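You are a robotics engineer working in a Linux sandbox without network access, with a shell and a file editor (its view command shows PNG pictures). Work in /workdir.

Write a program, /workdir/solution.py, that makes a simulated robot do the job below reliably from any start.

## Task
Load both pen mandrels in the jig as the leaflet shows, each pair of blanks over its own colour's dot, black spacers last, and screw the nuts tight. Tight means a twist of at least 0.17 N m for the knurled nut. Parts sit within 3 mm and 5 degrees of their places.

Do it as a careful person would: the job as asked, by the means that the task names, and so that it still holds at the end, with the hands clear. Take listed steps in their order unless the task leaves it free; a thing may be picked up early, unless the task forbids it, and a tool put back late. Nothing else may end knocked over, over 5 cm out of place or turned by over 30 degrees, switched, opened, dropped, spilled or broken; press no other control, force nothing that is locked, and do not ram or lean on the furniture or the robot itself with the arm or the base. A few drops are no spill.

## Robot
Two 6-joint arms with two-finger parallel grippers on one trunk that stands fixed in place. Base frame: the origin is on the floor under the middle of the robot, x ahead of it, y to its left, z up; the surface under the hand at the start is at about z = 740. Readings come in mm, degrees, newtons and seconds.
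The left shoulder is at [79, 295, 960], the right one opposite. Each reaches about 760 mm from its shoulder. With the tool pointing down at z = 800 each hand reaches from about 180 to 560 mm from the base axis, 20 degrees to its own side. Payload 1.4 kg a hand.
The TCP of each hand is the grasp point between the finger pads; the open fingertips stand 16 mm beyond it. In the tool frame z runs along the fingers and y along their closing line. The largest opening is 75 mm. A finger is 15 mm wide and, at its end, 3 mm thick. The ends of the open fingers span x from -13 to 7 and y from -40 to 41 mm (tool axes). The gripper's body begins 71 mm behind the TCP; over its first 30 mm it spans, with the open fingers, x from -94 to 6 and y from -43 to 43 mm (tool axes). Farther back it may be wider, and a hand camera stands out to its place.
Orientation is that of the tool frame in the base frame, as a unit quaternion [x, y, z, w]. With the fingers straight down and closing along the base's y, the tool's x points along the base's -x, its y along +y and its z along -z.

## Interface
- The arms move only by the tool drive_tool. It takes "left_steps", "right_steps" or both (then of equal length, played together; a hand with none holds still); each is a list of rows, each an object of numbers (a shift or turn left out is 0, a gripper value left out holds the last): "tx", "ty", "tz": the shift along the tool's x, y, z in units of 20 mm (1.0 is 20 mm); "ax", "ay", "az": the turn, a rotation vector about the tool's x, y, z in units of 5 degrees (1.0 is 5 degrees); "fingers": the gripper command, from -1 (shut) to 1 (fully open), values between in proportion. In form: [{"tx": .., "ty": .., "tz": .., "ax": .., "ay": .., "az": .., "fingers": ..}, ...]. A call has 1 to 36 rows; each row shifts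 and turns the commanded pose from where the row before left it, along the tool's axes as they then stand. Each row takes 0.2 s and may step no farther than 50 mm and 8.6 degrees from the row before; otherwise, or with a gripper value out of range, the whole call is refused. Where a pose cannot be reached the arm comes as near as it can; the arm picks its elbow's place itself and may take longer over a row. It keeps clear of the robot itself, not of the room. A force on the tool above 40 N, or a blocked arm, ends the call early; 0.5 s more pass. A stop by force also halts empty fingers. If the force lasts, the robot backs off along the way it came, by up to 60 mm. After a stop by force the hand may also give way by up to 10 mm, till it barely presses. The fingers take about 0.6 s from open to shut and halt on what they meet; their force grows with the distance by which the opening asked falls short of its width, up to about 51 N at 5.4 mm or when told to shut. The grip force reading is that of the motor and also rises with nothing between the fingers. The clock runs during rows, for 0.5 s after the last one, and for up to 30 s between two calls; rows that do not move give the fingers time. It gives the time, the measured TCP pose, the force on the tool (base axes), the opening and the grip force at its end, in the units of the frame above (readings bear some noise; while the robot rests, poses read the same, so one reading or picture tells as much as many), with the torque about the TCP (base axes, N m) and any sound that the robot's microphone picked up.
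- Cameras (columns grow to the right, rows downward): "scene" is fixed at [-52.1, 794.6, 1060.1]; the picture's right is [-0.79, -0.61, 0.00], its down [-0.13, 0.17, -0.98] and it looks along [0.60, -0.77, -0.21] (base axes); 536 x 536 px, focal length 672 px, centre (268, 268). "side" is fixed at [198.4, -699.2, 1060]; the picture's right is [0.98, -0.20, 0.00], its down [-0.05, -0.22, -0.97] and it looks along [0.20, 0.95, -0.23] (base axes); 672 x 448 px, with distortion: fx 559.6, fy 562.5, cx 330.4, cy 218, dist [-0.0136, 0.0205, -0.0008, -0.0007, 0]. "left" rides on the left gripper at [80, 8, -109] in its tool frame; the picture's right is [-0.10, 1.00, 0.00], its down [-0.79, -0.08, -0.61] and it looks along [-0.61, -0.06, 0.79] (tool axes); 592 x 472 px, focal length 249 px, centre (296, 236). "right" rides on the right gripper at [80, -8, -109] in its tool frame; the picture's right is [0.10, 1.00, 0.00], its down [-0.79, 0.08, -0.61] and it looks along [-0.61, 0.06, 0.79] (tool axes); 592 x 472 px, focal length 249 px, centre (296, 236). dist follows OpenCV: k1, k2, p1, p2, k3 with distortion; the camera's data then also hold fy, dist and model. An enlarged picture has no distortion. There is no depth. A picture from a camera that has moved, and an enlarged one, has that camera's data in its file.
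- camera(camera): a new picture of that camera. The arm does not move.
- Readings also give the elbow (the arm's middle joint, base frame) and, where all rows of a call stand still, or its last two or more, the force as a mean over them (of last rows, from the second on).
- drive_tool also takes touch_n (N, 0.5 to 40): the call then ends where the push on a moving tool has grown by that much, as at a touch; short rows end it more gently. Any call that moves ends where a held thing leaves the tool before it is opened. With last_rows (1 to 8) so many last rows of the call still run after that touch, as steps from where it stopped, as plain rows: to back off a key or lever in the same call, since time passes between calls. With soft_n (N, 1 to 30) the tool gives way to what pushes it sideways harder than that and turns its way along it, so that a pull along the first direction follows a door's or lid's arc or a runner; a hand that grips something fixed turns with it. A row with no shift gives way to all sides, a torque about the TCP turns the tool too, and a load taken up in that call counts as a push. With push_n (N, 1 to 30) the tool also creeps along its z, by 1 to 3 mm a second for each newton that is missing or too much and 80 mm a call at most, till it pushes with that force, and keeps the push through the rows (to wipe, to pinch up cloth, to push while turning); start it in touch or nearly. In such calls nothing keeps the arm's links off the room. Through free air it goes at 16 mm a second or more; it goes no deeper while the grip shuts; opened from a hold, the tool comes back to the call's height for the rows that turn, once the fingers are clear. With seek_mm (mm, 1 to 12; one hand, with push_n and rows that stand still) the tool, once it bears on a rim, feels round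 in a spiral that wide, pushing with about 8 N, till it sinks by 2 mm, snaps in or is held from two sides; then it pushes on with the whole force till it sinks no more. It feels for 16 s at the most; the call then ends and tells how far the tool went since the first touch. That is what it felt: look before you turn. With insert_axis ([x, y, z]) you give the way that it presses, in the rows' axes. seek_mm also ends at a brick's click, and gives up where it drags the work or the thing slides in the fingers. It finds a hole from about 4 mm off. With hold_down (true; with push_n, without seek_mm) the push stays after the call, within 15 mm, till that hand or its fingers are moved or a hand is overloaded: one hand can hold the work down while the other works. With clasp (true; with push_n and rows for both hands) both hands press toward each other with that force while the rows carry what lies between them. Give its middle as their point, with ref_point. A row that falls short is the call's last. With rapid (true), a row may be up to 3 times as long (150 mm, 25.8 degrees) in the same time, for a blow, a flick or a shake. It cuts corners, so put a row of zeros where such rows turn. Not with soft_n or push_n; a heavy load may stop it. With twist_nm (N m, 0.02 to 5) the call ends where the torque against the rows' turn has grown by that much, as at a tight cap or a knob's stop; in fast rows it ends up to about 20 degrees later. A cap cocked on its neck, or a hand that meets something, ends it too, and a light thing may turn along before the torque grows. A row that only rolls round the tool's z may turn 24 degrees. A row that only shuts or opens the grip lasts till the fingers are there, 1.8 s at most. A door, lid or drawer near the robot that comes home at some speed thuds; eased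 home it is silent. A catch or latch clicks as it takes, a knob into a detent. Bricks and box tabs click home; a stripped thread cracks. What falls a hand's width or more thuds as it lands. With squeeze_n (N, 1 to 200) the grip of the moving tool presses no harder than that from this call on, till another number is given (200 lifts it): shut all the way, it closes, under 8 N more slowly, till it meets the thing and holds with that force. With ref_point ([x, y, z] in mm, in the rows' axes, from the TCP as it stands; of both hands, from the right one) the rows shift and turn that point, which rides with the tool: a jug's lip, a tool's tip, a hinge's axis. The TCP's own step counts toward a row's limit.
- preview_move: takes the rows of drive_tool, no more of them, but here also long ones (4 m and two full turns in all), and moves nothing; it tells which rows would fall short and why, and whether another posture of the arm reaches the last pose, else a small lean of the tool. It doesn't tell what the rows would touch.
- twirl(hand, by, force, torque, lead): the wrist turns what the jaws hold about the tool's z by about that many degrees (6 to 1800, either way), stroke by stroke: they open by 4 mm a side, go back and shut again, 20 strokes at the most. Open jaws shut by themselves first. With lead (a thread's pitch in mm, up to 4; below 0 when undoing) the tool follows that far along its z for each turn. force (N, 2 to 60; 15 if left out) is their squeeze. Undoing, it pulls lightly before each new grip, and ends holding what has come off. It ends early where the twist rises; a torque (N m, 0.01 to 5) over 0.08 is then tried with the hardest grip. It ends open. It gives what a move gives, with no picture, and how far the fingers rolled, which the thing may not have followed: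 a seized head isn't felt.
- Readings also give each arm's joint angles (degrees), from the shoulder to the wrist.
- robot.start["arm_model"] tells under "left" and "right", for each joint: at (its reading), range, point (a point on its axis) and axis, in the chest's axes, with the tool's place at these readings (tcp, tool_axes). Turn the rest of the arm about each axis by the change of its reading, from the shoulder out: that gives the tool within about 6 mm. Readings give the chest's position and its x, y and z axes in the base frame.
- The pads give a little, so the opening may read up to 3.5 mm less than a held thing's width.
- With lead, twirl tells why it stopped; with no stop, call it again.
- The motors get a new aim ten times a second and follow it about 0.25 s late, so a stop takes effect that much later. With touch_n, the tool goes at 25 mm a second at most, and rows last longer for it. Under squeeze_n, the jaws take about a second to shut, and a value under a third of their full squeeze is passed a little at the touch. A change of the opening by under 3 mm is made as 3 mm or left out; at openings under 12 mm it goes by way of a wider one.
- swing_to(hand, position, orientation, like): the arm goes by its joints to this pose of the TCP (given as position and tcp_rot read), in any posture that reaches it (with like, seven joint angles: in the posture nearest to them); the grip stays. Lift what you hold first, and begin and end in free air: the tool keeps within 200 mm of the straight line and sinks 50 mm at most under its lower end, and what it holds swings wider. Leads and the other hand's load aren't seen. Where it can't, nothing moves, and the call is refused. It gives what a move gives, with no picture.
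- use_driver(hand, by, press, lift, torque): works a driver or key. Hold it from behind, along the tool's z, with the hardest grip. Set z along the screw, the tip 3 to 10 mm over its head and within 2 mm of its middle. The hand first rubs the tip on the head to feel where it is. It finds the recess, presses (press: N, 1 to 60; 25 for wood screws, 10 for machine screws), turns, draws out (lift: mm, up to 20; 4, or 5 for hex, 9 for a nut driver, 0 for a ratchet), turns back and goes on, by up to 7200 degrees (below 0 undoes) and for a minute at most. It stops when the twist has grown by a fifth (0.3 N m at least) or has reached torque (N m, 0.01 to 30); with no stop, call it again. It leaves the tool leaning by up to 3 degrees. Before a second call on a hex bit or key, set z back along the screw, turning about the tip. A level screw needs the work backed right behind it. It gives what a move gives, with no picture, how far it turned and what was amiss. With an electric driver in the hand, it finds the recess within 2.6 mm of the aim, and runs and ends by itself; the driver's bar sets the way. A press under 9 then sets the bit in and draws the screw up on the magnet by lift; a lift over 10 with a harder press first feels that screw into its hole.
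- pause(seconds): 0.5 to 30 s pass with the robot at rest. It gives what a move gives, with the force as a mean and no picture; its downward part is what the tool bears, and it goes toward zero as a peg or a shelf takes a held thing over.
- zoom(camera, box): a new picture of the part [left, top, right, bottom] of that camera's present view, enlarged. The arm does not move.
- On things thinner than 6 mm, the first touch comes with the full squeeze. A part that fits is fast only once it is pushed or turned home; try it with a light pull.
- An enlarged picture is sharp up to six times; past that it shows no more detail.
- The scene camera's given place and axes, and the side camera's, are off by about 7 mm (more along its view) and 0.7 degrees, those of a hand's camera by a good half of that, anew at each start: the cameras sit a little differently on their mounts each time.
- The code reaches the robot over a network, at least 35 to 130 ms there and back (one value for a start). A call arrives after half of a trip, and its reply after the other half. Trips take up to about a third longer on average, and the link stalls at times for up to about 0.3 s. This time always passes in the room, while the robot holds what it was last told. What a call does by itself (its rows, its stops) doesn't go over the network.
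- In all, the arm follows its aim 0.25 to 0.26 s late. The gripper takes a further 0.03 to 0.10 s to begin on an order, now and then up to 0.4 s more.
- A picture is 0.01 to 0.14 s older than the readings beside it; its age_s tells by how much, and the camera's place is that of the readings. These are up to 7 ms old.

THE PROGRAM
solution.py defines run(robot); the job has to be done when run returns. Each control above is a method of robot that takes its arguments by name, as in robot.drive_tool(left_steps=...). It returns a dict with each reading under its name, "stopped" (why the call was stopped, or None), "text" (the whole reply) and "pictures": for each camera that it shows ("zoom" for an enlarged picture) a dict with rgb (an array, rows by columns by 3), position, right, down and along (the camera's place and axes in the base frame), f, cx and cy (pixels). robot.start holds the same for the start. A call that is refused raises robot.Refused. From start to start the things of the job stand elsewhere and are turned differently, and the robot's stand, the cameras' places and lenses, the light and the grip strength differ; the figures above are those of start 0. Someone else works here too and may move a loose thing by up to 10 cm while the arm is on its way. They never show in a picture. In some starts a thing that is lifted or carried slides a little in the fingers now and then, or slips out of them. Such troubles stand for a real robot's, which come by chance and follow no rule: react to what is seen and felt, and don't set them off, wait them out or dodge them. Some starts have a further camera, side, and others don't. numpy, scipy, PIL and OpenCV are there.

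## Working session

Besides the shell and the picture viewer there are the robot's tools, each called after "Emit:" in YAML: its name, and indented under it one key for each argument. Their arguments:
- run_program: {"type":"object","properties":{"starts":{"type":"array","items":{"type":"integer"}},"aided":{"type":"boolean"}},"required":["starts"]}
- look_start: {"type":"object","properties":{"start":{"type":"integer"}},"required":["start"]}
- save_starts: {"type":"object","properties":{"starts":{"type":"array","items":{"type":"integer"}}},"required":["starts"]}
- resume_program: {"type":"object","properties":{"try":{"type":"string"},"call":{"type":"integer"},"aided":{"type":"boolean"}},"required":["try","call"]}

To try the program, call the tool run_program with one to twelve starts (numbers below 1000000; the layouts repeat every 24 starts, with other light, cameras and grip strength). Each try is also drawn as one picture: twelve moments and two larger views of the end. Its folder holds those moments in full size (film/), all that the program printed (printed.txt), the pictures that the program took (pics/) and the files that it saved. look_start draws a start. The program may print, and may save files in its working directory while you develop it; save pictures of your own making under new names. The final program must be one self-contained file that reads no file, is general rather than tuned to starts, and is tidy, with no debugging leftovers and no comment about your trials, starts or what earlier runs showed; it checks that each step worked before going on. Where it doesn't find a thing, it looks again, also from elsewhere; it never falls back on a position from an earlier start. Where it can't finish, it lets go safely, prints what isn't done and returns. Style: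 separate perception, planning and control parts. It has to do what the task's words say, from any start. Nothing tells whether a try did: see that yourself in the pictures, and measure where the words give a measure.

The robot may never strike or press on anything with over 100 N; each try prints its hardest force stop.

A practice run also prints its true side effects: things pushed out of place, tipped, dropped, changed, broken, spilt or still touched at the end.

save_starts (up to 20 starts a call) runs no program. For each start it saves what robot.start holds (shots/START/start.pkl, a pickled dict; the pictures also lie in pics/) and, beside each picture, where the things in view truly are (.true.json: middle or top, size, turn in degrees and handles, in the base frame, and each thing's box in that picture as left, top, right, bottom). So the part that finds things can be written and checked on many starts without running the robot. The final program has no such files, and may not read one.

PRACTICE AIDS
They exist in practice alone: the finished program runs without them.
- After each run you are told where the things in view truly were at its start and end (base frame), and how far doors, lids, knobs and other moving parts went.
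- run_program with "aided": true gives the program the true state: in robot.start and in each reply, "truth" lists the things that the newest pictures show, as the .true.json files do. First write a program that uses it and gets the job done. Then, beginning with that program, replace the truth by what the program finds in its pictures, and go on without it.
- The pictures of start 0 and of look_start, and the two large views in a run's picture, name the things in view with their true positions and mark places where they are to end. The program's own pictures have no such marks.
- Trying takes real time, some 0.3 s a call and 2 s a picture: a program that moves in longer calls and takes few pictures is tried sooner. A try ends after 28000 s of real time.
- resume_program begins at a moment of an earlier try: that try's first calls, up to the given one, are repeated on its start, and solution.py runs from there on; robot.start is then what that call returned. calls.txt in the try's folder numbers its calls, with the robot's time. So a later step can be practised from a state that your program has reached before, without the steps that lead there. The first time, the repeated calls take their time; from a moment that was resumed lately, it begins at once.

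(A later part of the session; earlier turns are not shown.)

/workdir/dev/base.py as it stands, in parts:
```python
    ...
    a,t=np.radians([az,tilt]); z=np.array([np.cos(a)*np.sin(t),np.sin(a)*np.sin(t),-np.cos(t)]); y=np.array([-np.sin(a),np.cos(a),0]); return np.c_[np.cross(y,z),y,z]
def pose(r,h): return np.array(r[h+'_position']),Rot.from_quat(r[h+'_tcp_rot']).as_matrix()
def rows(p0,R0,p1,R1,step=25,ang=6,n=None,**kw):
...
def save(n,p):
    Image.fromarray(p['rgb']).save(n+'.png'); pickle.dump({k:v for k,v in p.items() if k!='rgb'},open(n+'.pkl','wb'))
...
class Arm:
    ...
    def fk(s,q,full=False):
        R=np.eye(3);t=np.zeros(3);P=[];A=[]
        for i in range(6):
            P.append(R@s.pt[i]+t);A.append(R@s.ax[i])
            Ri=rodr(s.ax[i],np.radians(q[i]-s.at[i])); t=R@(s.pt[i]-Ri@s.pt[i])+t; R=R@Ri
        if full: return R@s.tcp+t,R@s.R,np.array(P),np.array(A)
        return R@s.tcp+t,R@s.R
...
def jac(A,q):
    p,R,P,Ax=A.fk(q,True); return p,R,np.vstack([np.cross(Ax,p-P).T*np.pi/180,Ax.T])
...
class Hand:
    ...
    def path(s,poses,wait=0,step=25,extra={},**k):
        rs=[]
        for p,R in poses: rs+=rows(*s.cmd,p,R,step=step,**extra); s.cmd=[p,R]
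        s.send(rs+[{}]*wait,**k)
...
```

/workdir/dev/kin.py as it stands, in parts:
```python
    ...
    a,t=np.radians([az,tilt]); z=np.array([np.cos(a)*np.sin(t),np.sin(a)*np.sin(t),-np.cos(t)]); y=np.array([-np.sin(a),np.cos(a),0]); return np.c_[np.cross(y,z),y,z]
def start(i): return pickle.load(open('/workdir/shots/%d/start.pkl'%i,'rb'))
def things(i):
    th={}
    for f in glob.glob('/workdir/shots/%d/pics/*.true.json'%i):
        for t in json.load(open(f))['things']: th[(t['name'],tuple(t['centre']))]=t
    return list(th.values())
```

View /tmp/a.png

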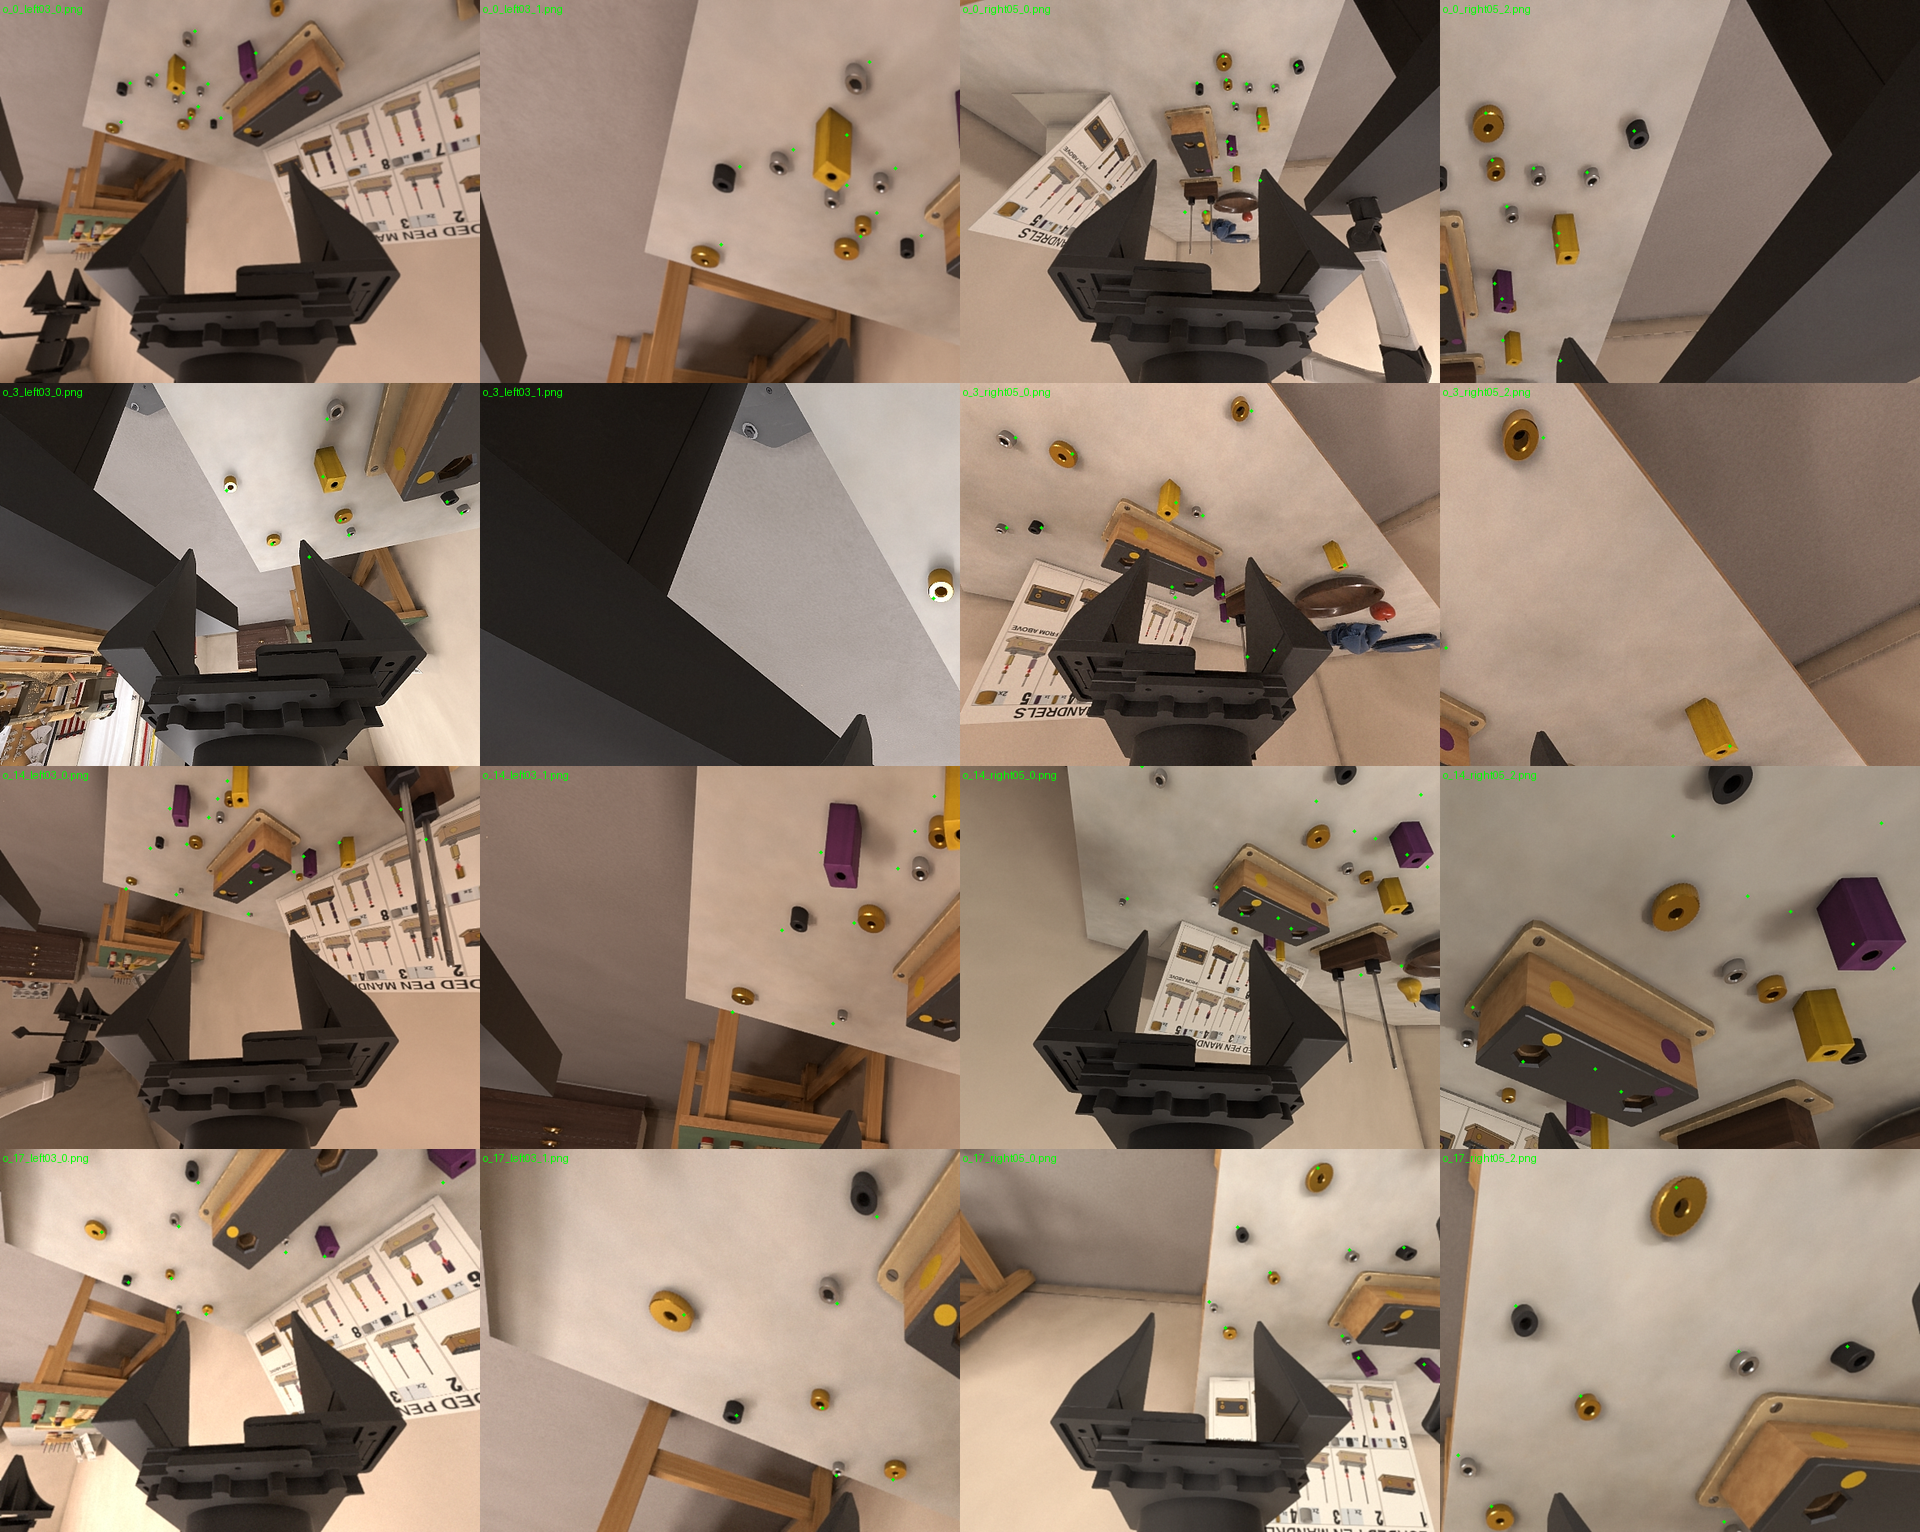

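```bash
cd /workdir; for d in runs/009_*; do echo $d $(stat -c %y $d/left00_0.png | cut -c12-19) $(stat -c %y $d/right21_2.png | cut -c12-19) $(stat -c %y $d/pics/000_left.png $d/film.png| cut -c12-19); done; stat -c %y solution.py; du -sh runs; df -h /workdir | tail -1
cat > dev/per.py <<'E'
import numpy as np, cv2
from scipy.spatial.transform import Rotation as Rot
from scipy.optimize import least_squares
TABLE=740.
SHAPE={'steel':(6.5,11),'brass':(8,12),'spacer':(7.5,16),'nut':(12.5,11),'yellow':(9.5,50),'purple':(9.5,50)}
def kind_of(n):
    for k in SHAPE:
        if k in n: return k
    return 'mandrel'
class View:
    def __init__(s,p):
        s.rgb=p['rgb']; s.C=np.array(p['position'],float); s.R=np.c_[p['right'],p['down'],p['along']]; s.f=p['f']; s.c=np.array([p['cx'],p['cy']],float)-.5
        s.R=Rot.from_matrix(s.R).as_matrix()
        im=cv2.GaussianBlur(np.log(s.rgb.astype(np.float32)+25),(0,0),1.0)
        s.gx=cv2.Sobel(im,-1,1,0,scale=1/8); s.gy=cv2.Sobel(im,-1,0,1,scale=1/8)
        xx,yy,xy=(s.gx**2).sum(2),(s.gy**2).sum(2),(s.gx*s.gy).sum(2)
        s.T=np.dstack([xx,yy,xy]); s.g0=max(4*np.median(xx+yy),.012**2)*2
        s.O=np.dstack([xx-yy,2*xy])/(xx+yy+s.g0)[...,None]
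    def proj(s,X):
        d=(X-s.C)@s.R; return s.c+s.f*d[...,:2]/d[...,2:]
    def ray(s,uv):
        uv=np.asarray(uv,float); return np.concatenate([(uv-s.c)/s.f,np.ones(uv.shape[:-1]+(1,))],-1)@s.R.T
    def hit(s,uv,z):
        d=s.ray(uv); return s.C+d*((z-s.C[2])/d[...,2:])
def sample(img,uv):
    sh=uv.shape[:-1]; m=uv.reshape(-1,2).astype(np.float32); n=len(m); w=min(n,4096); pad=-n%w
    m=np.r_[m,np.zeros((pad,2),np.float32)].reshape(-1,w,2)
    o=cv2.remap(img,m,None,cv2.INTER_LINEAR,borderMode=cv2.BORDER_CONSTANT)
    return o.reshape(n+pad,-1)[:n].reshape(sh+img.shape[2:])
def arc(r,z,a0,a1,n):
    a=a0+(np.arange(n)+.5)/n*(a1-a0); return np.c_[r*np.cos(a),r*np.sin(a),np.full(n,z)],np.c_[-np.sin(a),np.cos(a),np.zeros(n)]
def seg(a,b,n):
    a,b=np.array(a,float),np.array(b,float); t=(np.arange(n)[:,None]+.5)/n; return a+(b-a)*t,np.tile((b-a)/np.linalg.norm(b-a),(n,1))
def outline(kind,eye,yaw=0):
    r,h=SHAPE[kind]; a=np.arctan2(eye[1],eye[0]); d=np.hypot(*eye[:2]); cs=[arc(3.5,h-.5,0,2*np.pi,10)]
    if h<20:
        w=np.arccos(min(1,r/d)); cs+=[arc(r-.1,h-.2,0,2*np.pi,24),arc(r-.1,.2,a-w,a+w,12)]
        for s in (-1,1): p=r*np.array([np.cos(a+s*w),np.sin(a+s*w)]); cs.append(seg([*p,0],[*p,h],4))
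    else:
        an=yaw+np.pi/4+np.arange(5)*np.pi/2; P=np.c_[np.cos(an),np.sin(an)]*r*2**.5; vis=[(eye[:2]-P[i])@(P[i]+P[i+1])>0 for i in range(4)]
        for i in range(4):
            cs.append(seg([*P[i],h],[*P[i+1],h],5))
            if vis[i]: cs.append(seg([*P[i],0],[*P[i+1],0],5))
            if vis[i]!=vis[i-1]: cs.append(seg([*P[i]*.97,0],[*P[i]*.97,h],10))
    return np.vstack([c[0] for c in cs]),np.vstack([c[1] for c in cs])
def flat(v,X,T):
    uv=v.proj(X); t=v.proj(X+.05*T)-uv; t/=np.linalg.norm(t,axis=-1,keepdims=True)+1e-12; return uv,np.stack([-t[...,1],t[...,0]],-1)
def agree(v,uv,n):
    o=sample(v.O,uv); return o[...,0]*(n[...,0]**2-n[...,1]**2)+o[...,1]*2*n[...,0]*n[...,1]
def edges(v,uv,n,reach):
    t=np.arange(-reach,reach+.01,.5); T=sample(v.T,uv[:,None]+n[:,None]*t[:,None]); nx,ny=n[:,:1],n[:,1:]
    g=np.sqrt(np.maximum(0,T[...,0]*nx**2+T[...,1]*ny**2+2*T[...,2]*nx*ny))
    pk=np.zeros_like(g); pk[:,1:-1]=np.where((g[:,1:-1]>=g[:,:-2])&(g[:,1:-1]>g[:,2:]),g[:,1:-1],0)
    sat=pk/(pk+2*v.g0**.5); k=np.clip((sat*np.exp(-.5*(t/reach*1.3)**2)).argmax(1),1,len(t)-2); i=np.arange(len(k))
    a,b,c=g[i,k-1],g[i,k],g[i,k+1]; d=np.clip(.5*(a-c)/np.minimum(a-2*b+c,-1e-9),-1,1)
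    return t[k]+.5*d,pk[i,k]**2/(pk[i,k]**2+v.g0)
E
cat > /tmp/r.py <<'E'
import sys,glob; sys.path.insert(0,'dev')
from per import *
from base import *
out={}
def load(f):
    c=pickle.load(open(f+'.pkl','rb')); c['rgb']=np.array(Image.open(f+'.png')); return c
for st in (0,3,14,17):
  for h in ('left','right'):
    for n in range(22):
        cs=[load('runs/009_start%d/%s%02d_%d'%(st,h,n,k)) for k in range(3)]; vs=[View(c) for c in cs]; v=vs[0]
        th=[t for t in pickle.load(open('shots/%d/start.pkl'%st,'rb')).get('truth',None) or __import__('kin').things(st) if 'mandrel' not in t['name']]
        th=[t for t in th if (lambda uv:(np.array(t['centre'])-v.C)@v.R[:,2]>40 and -40<uv[0]<630 and -40<uv[1]<250)(v.proj(np.array(t['centre'])))]
        def model(C):
            o=[(outline(kind_of(t['name']),C-np.r_[t['centre'][:2],740],np.radians(t['yaw'])),np.r_[t['centre'][:2],740]) for t in th]
            return [(a[0]+b,a[1]) for a,b in o]
        # per-part local score maps, then ransac
        cand=[]
        for t,(X,T) in zip(th,model(v.C)):
            uv,nn=flat(v,X,T); g=np.stack(np.meshgrid(np.arange(-60,61,1.),np.arange(-60,61,1.)),-1)
            S=np.max([agree(v,g[:,:,None]+uv.mean(0)+(uv-uv.mean(0))*sc,nn).mean(-1) for sc in (.9,1,1.12)],0).astype(np.float32)
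            pk=np.argwhere((S==cv2.dilate(S,np.ones((7,7))))&(S>.35)); pk=sorted(pk,key=lambda p:-S[tuple(p)])[:3]
            cand+=[(len(cand),X.mean(0),uv.mean(0)+g[tuple(p)],S[tuple(p)]) for p in pk]
        if len(cand)<4: continue
        Xs=np.array([c[1] for c in cand]); U=np.array([c[2] for c in cand]); W=np.array([c[3] for c in cand]); C0,R0=v.C.copy(),v.R.copy()
        def setp(x):
            for w in vs: w.C=C0+x[:3]; w.R=Rot.from_rotvec(np.radians(x[3:])).as_matrix()@R0
        def res(x,idx): setp(x); return np.r_[(v.proj(Xs[idx])-U[idx]).ravel(),x[:3]/10,x[3:]/4]
        rng=np.random.default_rng(0); best=(-1,)
        def gn(idx,x):
            for it in range(3):
                r=res(x,idx); J=np.array([(res(x+1e-3*e,idx)-r)/1e-3 for e in np.eye(6)]).T; x=x-np.linalg.lstsq(J,r,rcond=None)[0]
            return x
        for it in range(40):
            x=gn(rng.choice(len(cand),2,replace=False,p=W**4/(W**4).sum()),np.zeros(6))
            for tol in (8,4):
                setp(x); idx=np.nonzero(np.linalg.norm(v.proj(Xs)-U,axis=1)<tol)[0]
                if len(idx): x=gn(idx,x)
            setp(x); idx=np.nonzero(np.linalg.norm(v.proj(Xs)-U,axis=1)<2.5)[0]; sc=(W[idx]**2).sum()
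            if sc>best[0]: best=(sc,x,idx)
        x=best[1]
        if len(best[2])<5: continue
        for reach in (4,3,2,2):
            setp(x); obs=[]
            for w in vs[1:]:
                for X,T in model(w.C):
                    uv,nn=flat(w,X,T)
                    if uv.min()<3 or uv[:,0].max()>588 or uv[:,1].max()>468 or agree(w,uv,nn).mean()<(.05 if reach>3 else .3): continue
                    d,wt=edges(w,uv,nn,reach); obs.append((w,X,uv+nn*d[:,None],nn,wt))
            if len(obs)<5: break
            def r2(x): setp(x); return np.concatenate([((w.proj(X)-u)*nn).sum(1)*wt for w,X,u,nn,wt in obs])
            s=least_squares(r2,x,loss='soft_l1',f_scale=.7); x=s.x
        else:
            setp(x); out[st,h,n]=dict(C=v.C,R=v.R,C0=C0,R0=R0,q=cs[0]['q'],pose=cs[0]['pose'],info=s.jac.T@s.jac,n=len(obs),x=x,rms=np.sqrt((s.fun**2).mean()))
            if n<4: print(st,h,n,len(obs),x,'%.2f'%out[st,h,n]['rms'],cs[0]['q'])
pickle.dump(out,open('dev/pnp.pkl','wb')); print(len(out))
E
time python3 /tmp/r.py
```

```text
runs/009_start0 07:48:20 07:50:10 00:00:00 00:00:00
runs/009_start14 07:48:21 07:50:13 00:00:00 00:00:00
runs/009_start17 07:48:21 07:50:06 00:00:00 00:00:00
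runs/009_start3 07:48:20 07:50:07 00:00:00 00:00:00
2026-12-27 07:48:05.928782549 +0000
432M	runs
/dev/vda        252G  1.9G   80G   3% /
0 left 0 7 [ 4.15 -0.65  3.98  1.87  1.12  0.67] 0.74 [-8.  10.3 96.6 69.1 90.4 -4.3]
0 left 1 9 [-4.14  1.26  4.42  2.21  0.94  1.7 ] 0.74 [ 12.8  15.3  87.6  53.3  57.4 -49.7]
0 left 2 11 [-1.81 -1.    4.2   1.54  1.52  1.23] 0.81 [  1.   -1.9 107.3  46.2  58.6 -42.6]
0 left 3 10 [-0.3   0.83  2.31  1.88  0.35  1.79] 0.81 [ 23.9 -12.7 121.4  38.1  77.1 -18.1]
0 right 0 7 [ 0.7  -1.3   3.56 -1.75  0.79 -2.63] 0.69 [ 33.6  12.9  97.9  45.3  67.7 -42.1]
0 right 1 6 [ 6.1  -0.83  2.29 -0.9   0.34 -2.53] 0.69 [ 56.2  21.8  84.2  52.6 118.7  52.2]
0 right 2 12 [ 1.53  1.11  1.84  0.29  1.96 -2.1 ] 0.74 [-11.1  -0.6 113.4  38.1  56.7 -43.2]
0 right 3 11 [ 5.63 -1.56  1.03 -1.53  0.09 -2.2 ] 0.66 [34.8 22.4 73.3 79.4 90.7 17.5]
3 left 0 9 [-7.68 -7.7   1.2  -0.9  -0.39  0.55] 0.58 [ 47.3  13.2  82.4  56.4  84.5 -11.2]
3 left 1 11 [-5.52 -7.16  3.68 -0.74 -0.67  0.36] 0.56 [  1.   -2.  107.5  46.1  60.4 -41.1]
3 left 2 13 [-5.9  -7.56  2.47 -0.99 -0.66  0.54] 0.60 [ 24.2 -12.6 121.2  38.1  77.5 -17.6]
3 left 3 8 [-10.49  -2.86   2.01  -0.46  -0.29   0.84] 0.72 [ 50.4  24.5  93.2  46.6  70.1 -51.6]
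3 right 0 5 [-8.95 -8.24  3.11  0.95 -2.08  0.41] 0.64 [-12.1  -1.1 132.   10.7  59.4 -33.2]
3 right 1 7 [-9.35 -2.71  1.75  2.69 -0.52 -0.41] 0.70 [37.1 17.7 96.5 54.9 89.6  1. ]
3 right 2 9 [-10.41  -3.12   2.16   2.08  -1.83   0.24] 0.57 [  9.2  -3.2 105.5  52.2  85.2 -10.5]
3 right 3 11 [-9.97 -4.51  2.27  2.06 -1.73 -0.23] 0.62 [ 11.3  -7.3 102.2  63.5  81.9 -19.4]
14 left 0 9 [ 0.04  8.55  2.36 -0.69  3.39  2.54] 0.74 [ 26.2   7.9 104.   57.1  82.  -39.5]
14 left 1 10 [ 1.41  3.51  2.91 -1.33  2.49  1.76] 0.73 [ 27.   -3.9 112.   50.1 110.2  40.1]
14 left 2 6 [-3.61  5.69 -0.65 -1.36  4.04  1.42] 0.68 [ 13.7  15.6  87.5  51.5  57.4 -49.5]
14 left 3 11 [-2.2   1.83 -1.34 -2.54  3.59  1.11] 0.78 [  1.5  -2.2 107.7  45.7  59.1 -42.2]
14 right 0 9 [16.6  -2.21 -2.67 -2.75 -0.98  5.37] 0.68 [ 33.7  12.7  98.6  44.5  67.8 -41.7]
14 right 1 10 [  7.84 -19.15  -3.99  -6.87   2.42   5.61] 0.66 [ 56.1  21.6  84.5  52.7 118.6  52.1]
14 right 2 12 [11.61 -2.18 -2.91 -2.02 -0.33  5.08] 0.71 [-10.8  -0.3 112.9  38.2  57.  -42.9]
14 right 3 7 [ 13.04 -11.08  -3.5   -4.74  -0.03   5.5 ] 0.69 [31.3 32.9 85.9 23.7 82.9 -8.7]
17 left 0 13 [ 3.15 -2.16  2.71  1.36 -3.41 -1.23] 0.82 [ 24.  -12.7 121.8  37.6  78.8 -17.6]
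17 left 1 11 [ 0.98 -4.49 -1.61  0.41 -2.51 -1.78] 0.80 [51.7 13.6 99.4 45.4 98.5 22. ]
17 left 2 6 [  0.21 -11.15   0.59  -0.9   -3.46  -1.79] 0.78 [ 51.   24.4  93.   46.8  70.5 -51.6]
17 left 3 9 [ 0.73 -5.98  0.12  0.7  -2.86 -2.07] 0.76 [39.5 25.2 77.7 55.  89.3 -1. ]
17 right 0 9 [ 1.49 -5.    4.48 -0.88  2.25 -0.9 ] 0.72 [ 9.4  1.4 92.  69.  86.4 -9.6]
17 right 1 6 [ 5.26 -0.34  8.4   0.    2.91 -0.54] 0.71 [-18.7   6.3  98.7  64.5  84.1 -32.5]
17 right 3 10 [ 2.58 -0.81  4.53 -0.17  2.71 -0.56] 0.76 [-11.4  19.7  71.3  74.9  79.3 -31. ]
161
real	2m44.139s
user	2m34.397s
sys	0m23.090s
```

```bash
cd /workdir; cat > /tmp/r.py <<'E'
import sys,glob; sys.path.insert(0,'dev')
from base import *
from scipy.optimize import least_squares
D=pickle.load(open('dev/pnp.pkl','rb'))
def rv(x): return Rot.from_rotvec(np.radians(x)).as_matrix()
def grav(A,q):
    p,R,P,Ax=A.fk(q,True)
    com=[((P[1]+P[2])/2,1.3,1),((P[2]+P[3])/2,1.0,2),((P[3]+P[4])/2,.45,3),(P[5],.4,4),(p+R@[-43,0,-95],.7,5)]
    return np.array([sum(m*9.81*np.cross((c-P[j])/1000,[0,0,-1])@Ax[j] for c,m,k in com if k>=j) for j in range(6)])
for st in (0,3,14,17):
  for h in ('left','right'):
    A=Arm(pickle.load(open('shots/%d/start.pkl'%st,'rb'))['arm_model'][h])
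    ks=[k for k in D if k[:2]==(st,h)]; ds=[D[k] for k in ks]
    allq={n:pickle.load(open('runs/009_start%d/%s%02d_0.pkl'%(st,h,n),'rb'))['q'] for n in range(22)}
    for k,d in zip(ks,ds):
        d['g']=grav(A,d['q']); d['dir']=np.sign(d['q']-allq[k[2]-1]) if k[2] else np.zeros(6); d['fk']=A.fk(d['q']); d['L']=np.linalg.cholesky(d['info']).T
    def err(x,d,use):
        dq=x[:6]+('g' in use)*x[12:18]*d['g']+('b' in use)*x[18:24]*d['dir']+('s' in use)*x[30:36]*(d['q']-[10,10,100,50,90,0])/50
        p0,R0=d['fk']; p,R=A.fk(d['q']+dq); dR=R@R0.T
        C=p+dR@(d['C0']-p0)+R@x[6:9]; Rc=R@rv(x[9:12])@R0.T@d['R0']
        if 'B' in use: Rb=rv(x[27:30]); C=Rb@(C-A.pt[0])+A.pt[0]+x[24:27]; Rc=Rb@Rc
        return np.r_[C-d['C'],np.degrees(Rot.from_matrix(Rc@d['R'].T).as_rotvec())]
    for use in ('','g','gb','gB','gs','gbB'):
        pr=np.r_[[3]*6,[3]*3,[.5]*3,[1]*6,[1]*6,[5]*3,[1]*3,[1]*6]
        s=least_squares(lambda x:np.r_[np.concatenate([d['L']@err(x,d,use) for d in ds])/3,x/pr],np.zeros(36),loss='soft_l1')
        E=np.array([err(s.x,d,use) for d in ds]); x=s.x
        print(st,h,len(ds),'%-3s'%use,'%6.1f'%s.cost,np.median(np.abs(E),0),*((x[:6],x[6:12],x[12:18],x[18:24]) if use=='gb' else (x[24:30],) if use=='gB' else ()))
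E
time python3 /tmp/r.py
```

```text
0 left 22      495.0 [1.94 1.77 1.53 0.23 0.61 0.19]
0 left 22 g    465.8 [2.42 1.84 1.76 0.24 0.62 0.18]
0 left 22 gb   255.0 [2.14 1.8  0.98 0.19 0.46 0.1 ] [-0.03  0.19 -1.08  1.17  2.23  0.55] [-2.78  1.27  0.44  0.07 -0.27 -0.05] [-0.    0.06  0.04  0.62 -0.41 -0.01] [-0.24 -0.08 -0.02 -0.04 -0.12 -0.13]
0 left 22 gB   203.8 [1.01 0.74 0.7  0.13 0.19 0.19] [ 6.49 -2.97 -4.71 -0.04 -1.57 -0.06]
0 left 22 gs   309.9 [1.57 0.54 1.47 0.14 0.44 0.12]
0 left 22 gbB   50.4 [0.92 0.46 0.72 0.11 0.18 0.07]
0 right 22      367.2 [2.06 2.67 0.83 0.35 0.42 0.1 ]
0 right 22 g    326.2 [1.95 1.91 0.72 0.25 0.57 0.11]
0 right 22 gb   264.1 [1.71 0.88 0.8  0.23 0.48 0.07] [ 0.14  0.92 -0.27  0.37  1.31  2.06] [-3.1  -7.34 -3.34  0.13 -0.03  0.19] [ 0.    0.01 -0.02  0.29 -0.65 -0.  ] [-0.19 -0.08 -0.07 -0.1  -0.16 -0.12]
0 right 22 gB   173.7 [0.95 0.79 1.21 0.14 0.11 0.09] [ 6.    0.06  0.92  0.14 -0.88  0.04]
0 right 22 gs   281.0 [1.89 0.97 0.89 0.15 0.53 0.09]
0 right 22 gbB  105.0 [0.85 0.47 0.67 0.07 0.1  0.06]
3 left 22      317.6 [1.46 1.7  0.97 0.26 0.15 0.11]
3 left 22 g    255.6 [0.78 1.25 0.79 0.12 0.12 0.11]
3 left 22 gb   139.4 [1.29 1.02 0.74 0.11 0.18 0.05] [ 0.11 -1.36  1.63 -1.23 -0.46  0.98] [-3.97 -5.52 -0.66 -0.14 -0.24  0.17] [ 0.    0.08 -0.1   0.22  0.47  0.  ] [-0.14 -0.09 -0.07 -0.06 -0.08 -0.06]
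3 left 22 gB   227.0 [0.45 0.58 0.39 0.09 0.05 0.09] [-3.25  0.49  2.04  0.06 -0.58  0.01]
3 left 22 gs   250.7 [1.05 1.16 0.84 0.11 0.15 0.1 ]
3 left 22 gbB   62.1 [0.28 0.21 0.41 0.03 0.06 0.03]
3 right 18      291.0 [1.8  1.66 1.64 0.25 0.08 0.07]
3 right 18 g    222.6 [1.46 1.6  2.14 0.25 0.17 0.09]
3 right 18 gb   187.6 [1.22 1.64 1.74 0.22 0.1  0.05] [-0.71 -1.65 -0.85 -1.52 -1.92  0.05] [10.09  1.32 -7.63 -0.18 -0.16 -0.07] [-0.    0.12  0.24 -0.06  0.46 -0.01] [-0.17 -0.03 -0.15 -0.12 -0.03 -0.04]
3 right 18 gB    95.8 [0.32 0.4  0.35 0.07 0.03 0.12] [-9.44 -2.16 -0.69 -0.27 -0.46 -0.06]
3 right 18 gs   166.0 [1.19 1.7  1.59 0.19 0.14 0.12]
3 right 18 gbB   37.8 [0.16 0.25 0.3  0.05 0.04 0.04]
14 left 22      653.8 [1.79 2.49 1.97 0.21 0.1  0.17]
14 left 22 g    533.0 [1.51 2.29 2.23 0.19 0.17 0.16]
14 left 22 gb   423.2 [1.8  1.95 1.99 0.23 0.12 0.12] [-1.63  0.95 -0.91  2.02 -1.85  0.89] [ 1.79  2.55 -1.09  0.37 -0.17 -0.31] [ 0.    0.08 -0.17  1.5  -0.95 -0.  ] [-0.23 -0.06  0.03  0.03 -0.13 -0.08]
14 left 22 gB   188.7 [0.36 1.41 0.32 0.15 0.04 0.14] [15.8   4.77 -0.64  0.3  -0.56  0.03]
14 left 22 gs   460.1 [1.26 1.84 2.15 0.24 0.23 0.13]
14 left 22 gbB   64.1 [0.44 0.39 0.51 0.07 0.1  0.04]
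14 right 21      813.4 [1.05 5.12 1.73 0.55 0.28 0.12]
14 right 21 g    653.1 [1.84 4.42 1.16 0.35 0.53 0.14]
14 right 21 gb   524.9 [2.27 4.08 1.91 0.6  0.32 0.1 ] [-0.58  3.64 -2.69  3.05 -0.86 -7.25] [ 1.75 -2.42  2.25  0.14 -0.41  0.13] [ 0.   -0.11 -0.05  1.18 -0.13  0.01] [-0.39  0.04  0.11 -0.   -0.2  -0.37]
14 right 21 gB   161.1 [0.8  0.77 0.74 0.05 0.11 0.08] [15.61  6.31 -0.9  -0.22 -1.61 -0.06]
14 right 21 gs   482.3 [1.95 2.49 2.11 0.65 0.44 0.21]
14 right 21 gbB   94.8 [0.56 0.59 0.67 0.04 0.15 0.05]
17 left 22      283.9 [2.39 1.16 0.99 0.26 0.35 0.13]
17 left 22 g    258.8 [1.72 1.04 0.83 0.19 0.25 0.14]
17 left 22 gb   158.4 [1.52 0.87 0.82 0.2  0.31 0.1 ] [ 0.36 -0.99  0.41 -1.75  0.34 -2.02] [-0.41 -4.09 -0.21 -1.06  0.13  0.27] [-0.    0.09 -0.06  0.28  0.18  0.01] [-0.2   0.01  0.04 -0.08 -0.1  -0.07]
17 left 22 gB   173.3 [0.91 0.75 0.7  0.11 0.15 0.1 ] [-6.16 -5.21 -0.11  0.36 -0.46 -0.  ]
17 left 22 gs   238.6 [1.99 0.81 0.85 0.12 0.31 0.12]
17 left 22 gbB   73.9 [0.67 0.39 0.6  0.09 0.11 0.07]
17 right 12      181.5 [1.01 1.25 1.76 0.1  0.24 0.14]
17 right 12 g    116.5 [1.87 1.17 0.98 0.19 0.25 0.11]
17 right 12 gb    92.5 [1.73 1.48 0.77 0.2  0.29 0.06] [-0.47  1.07 -1.13  2.87 -0.1  -0.15] [-1.32 -3.07  3.47  0.32 -0.08  0.16] [-0.   -0.01 -0.14  1.    2.04  0.  ] [-0.15 -0.08  0.05  0.05  0.   -0.09]
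17 right 12 gB    71.6 [0.65 0.75 0.74 0.07 0.15 0.11] [11.92 -1.61 -2.54  0.27 -0.58 -0.01]
17 right 12 gs   105.4 [1.67 1.01 0.75 0.11 0.24 0.07]
17 right 12 gbB   39.2 [0.67 0.74 0.59 0.08 0.11 0.03]
real	3m26.188s
user	3m24.517s
sys	0m0.115s
```

```bash
cd /workdir; cat > dev/ds.py <<'E'
import sys,glob; sys.path.insert(0,'/workdir/dev')
from per import *
from base import *
D=pickle.load(open('/workdir/dev/pnp.pkl','rb'))
def load(f):
    c=pickle.load(open(f+'.pkl','rb')); c['rgb']=np.array(Image.open(f+'.png')); return c
def tv(k,i):
    v=View(load('/workdir/runs/009_start%d/%s%02d_%d'%(*k,i))); v.C=D[k]['C']; v.R=D[k]['R']; return v
E
cat > /tmp/r.py <<'E'
import sys; sys.path.insert(0,'dev')
from ds import *
J=np.array([500,110,795.]); sel=[]
for k in D:
    if k[0]!=0: continue
    for i in (1,2):
        c=pickle.load(open('/workdir/runs/009_start%d/%s%02d_%d.pkl'%(*k,i),'rb')); d=(J-D[k]['C'])@D[k]['R']; uv=np.array([c['cx'],c['cy']])+c['f']*d[:2]/d[2]
        if 120<uv[0]<470 and 80<uv[1]<380: sel.append((np.linalg.norm(d)/-(J-D[k]['C'])[2]*np.linalg.norm(d),k,i))
sel.sort(); print([(round(s[0]),s[1:]) for s in sel[:8]])
out=[]
for _,k,i in sel[:4]:
    v=tv(k,i); row=[]
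    for z in (790,800):
        g=np.stack(np.meshgrid(220-np.arange(0,220,.5),570-np.arange(0,140,.5)),-1); X=np.dstack([g[...,1],g[...,0],np.full(g.shape[:2],z)])
        im=sample(v.rgb,v.proj(X)).copy(); im[::40,::4]=(0,255,0); im[::4,::40]=(0,255,0); row.append(im)
    out.append(np.vstack(row))
Image.fromarray(np.hstack(out)).save('/tmp/a.png')
E
python3 /tmp/r.py
```

```text
[(252, ((0, 'left', 18), 2)), (332, ((0, 'left', 14), 2)), (354, ((0, 'left', 7), 2)), (440, ((0, 'left', 20), 2)), (594, ((0, 'left', 3), 2)), (617, ((0, 'right', 1), 2)), (623, ((0, 'left', 5), 2)), (696, ((0, 'right', 0), 1))]
```

View /tmp/a.png

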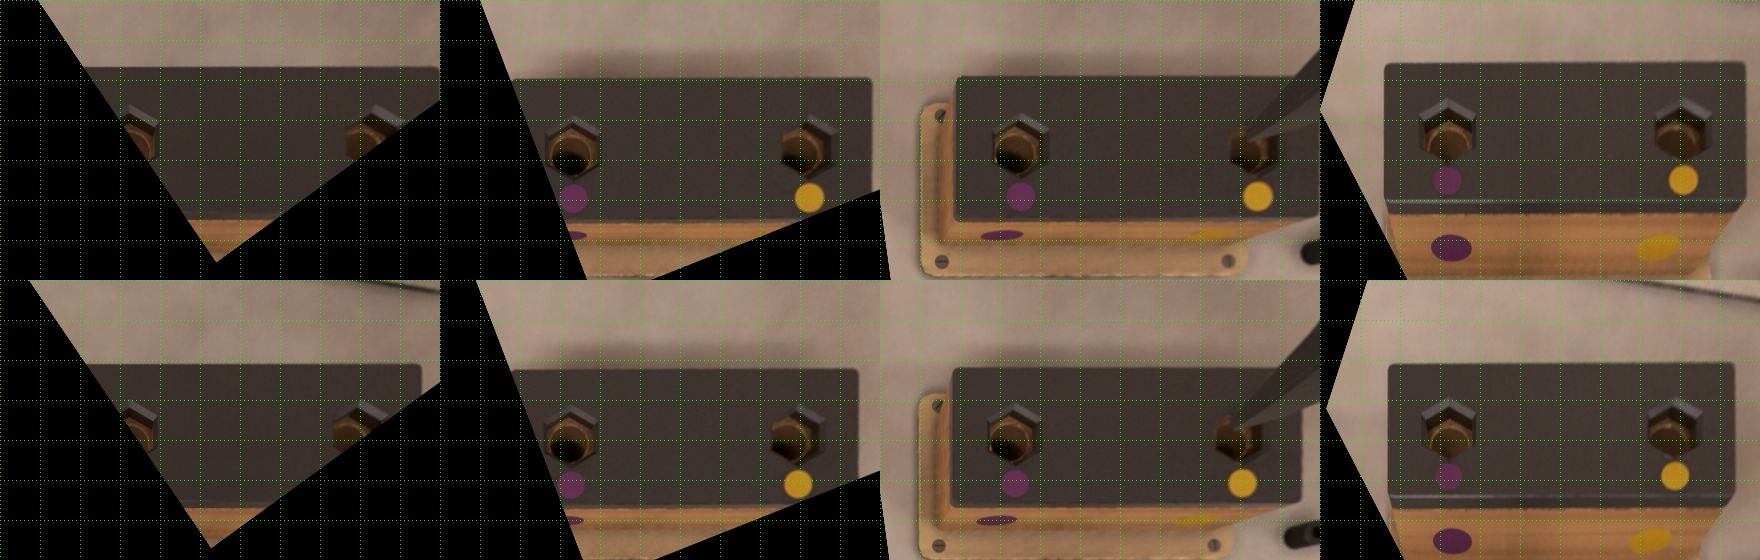

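```bash
cd /workdir; cat > /tmp/r.py <<'E'
import sys; sys.path.insert(0,'dev')
from ds import *
import kin
def poly(P,n): return [seg(P[i],P[(i+1)%len(P)],n) for i in range(len(P))]
def jig(x):
    cx,cy,yaw,top,half,dot,dr,hexa,L,Wf,Wb=x; cs=[]
    for s in(-1,1):
        X,T=arc(dr,top,0,2*np.pi,24); cs.append((X+[-dot,s*half,0],T))
        cs+=poly([[hexa/np.cos(np.pi/6)*np.cos(a),s*half+hexa/np.cos(np.pi/6)*np.sin(a),top] for a in np.arange(6)*np.pi/3],4)
    cs+=[seg([Wb,-L+5,top-1],[Wb,L-5,top-1],30)]+[seg([-Wf+5,s*L,top-1],[Wb-5,s*L,top-1],10) for s in(-1,1)]+[seg([-Wf,-L+5,top-1],[-Wf,L-5,top-1],20)]
    R=Rot.from_rotvec([0,0,np.radians(yaw)]).as_matrix()
    return np.vstack([c[0] for c in cs])@R.T+[cx,cy,0],np.vstack([c[1] for c in cs])@R.T
def gfit(fn,x,vs,reaches=(5,4,3,2,2),thr=.25):
    for reach in reaches:
        obs=[]
        for v in vs:
            X,T=fn(x,v); uv,n=flat(v,X,T); ok=(uv>3).all(1)&(uv<[588,468]).all(1)&((X-v.C)@v.R[:,2]>30)
            if ok.mean()<.3 or (reach<4 and agree(v,uv,n)[ok].mean()<thr): continue
            d,w=edges(v,uv,n,reach); obs.append((v,uv+n*d[:,None],n,w*ok))
        s=least_squares(lambda x:np.concatenate([((v.proj(fn(x,v)[0])-u)*n).sum(1)*w for v,u,n,w in obs]),x,loss='cauchy',f_scale=.7); x=s.x
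    return x,len(obs)
for st in (0,3,14,17):
    vs=[tv(k,i) for k in D if k[0]==st for i in (1,2)][::2]
    M=np.array([t['centre'] for t in kin.things(st) if 'mandrel' in t['name']]); c=M.mean(0)+[-20,-245,0]
    x=np.array([0,0,0,802,56,23,7,13.3,86,35,31.]); best=(-9,)
    g=np.stack(np.meshgrid(np.arange(-50,51,2.),np.arange(-50,51,2.),[0.]),-1).reshape(-1,3)+[c[0],c[1],0]
    near=sorted([v for v in vs if (lambda u:0<u[0]<592 and 0<u[1]<472)(v.proj(np.r_[c[:2],800]))],key=lambda v:np.linalg.norm(v.C-c))[:4]
    for yaw in range(-20,21,2):
        x[2]=yaw; X,T=jig(x); X,T=X[::2],T[::2]; S=sum(agree(v,*flat(v,g[:,None]+X,T)).mean(1) for v in near)
        if S.max()>best[0]: best=(S.max(),*g[S.argmax()][:2],yaw)
    x[:3]=best[1:]; x,n=gfit(lambda x,v:jig(x),x,vs); print(st,n,x,'rel',x[:2]-M.mean(0)[:2])
    if st==0:
        fs=[]
        m=M[0]; sel=sorted([tv(k,i) for k in D if k[0]==st for i in (0,1,2)],key=lambda v:np.linalg.norm(v.C-[520,350,790])/v.f+1e3*(not (lambda u:60<u[0]<530 and 30<u[1]<(440 if v.f>300 else 200))(v.proj(np.array([520,350,780.])))))[:4]
        out=[]
        for v in sel:
            row=[]
            for z in (746,790):
                gg=np.stack(np.meshgrid(420-np.arange(0,140,.5),620-np.arange(0,200,.5)),-1); X=np.dstack([gg[...,1],gg[...,0],np.full(gg.shape[:2],z)])
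                im=sample(v.rgb,v.proj(X)).copy(); im[::40,::4]=(0,255,0); im[::4,::40]=(0,255,0); row.append(im)
            out.append(np.vstack(row))
        Image.fromarray(np.hstack(out)).save('/tmp/a.png')
E
time python3 /tmp/r.py
```

```text
0 13 [496.54  95.31   0.13 803.54  56.13  23.28   8.25  12.31  86.11  35.22  29.65] rel [ -23.46 -254.69]
3 18 [487.34 -50.17   0.   807.5   54.97  20.82   6.5   11.03  85.02  30.52  35.7 ] rel [ -32.66 -250.17]
14 22 [538.42  50.01   0.05 806.9   55.11  21.     6.66  10.93  85.35  30.83  35.64] rel [ -31.58 -249.99]
17 9 [440.19  49.85   0.   807.29  55.1   23.61   6.62  13.27  84.84  33.26  32.61] rel [ -29.81 -250.15]
real	0m39.294s
user	0m52.561s
sys	0m2.407s
```

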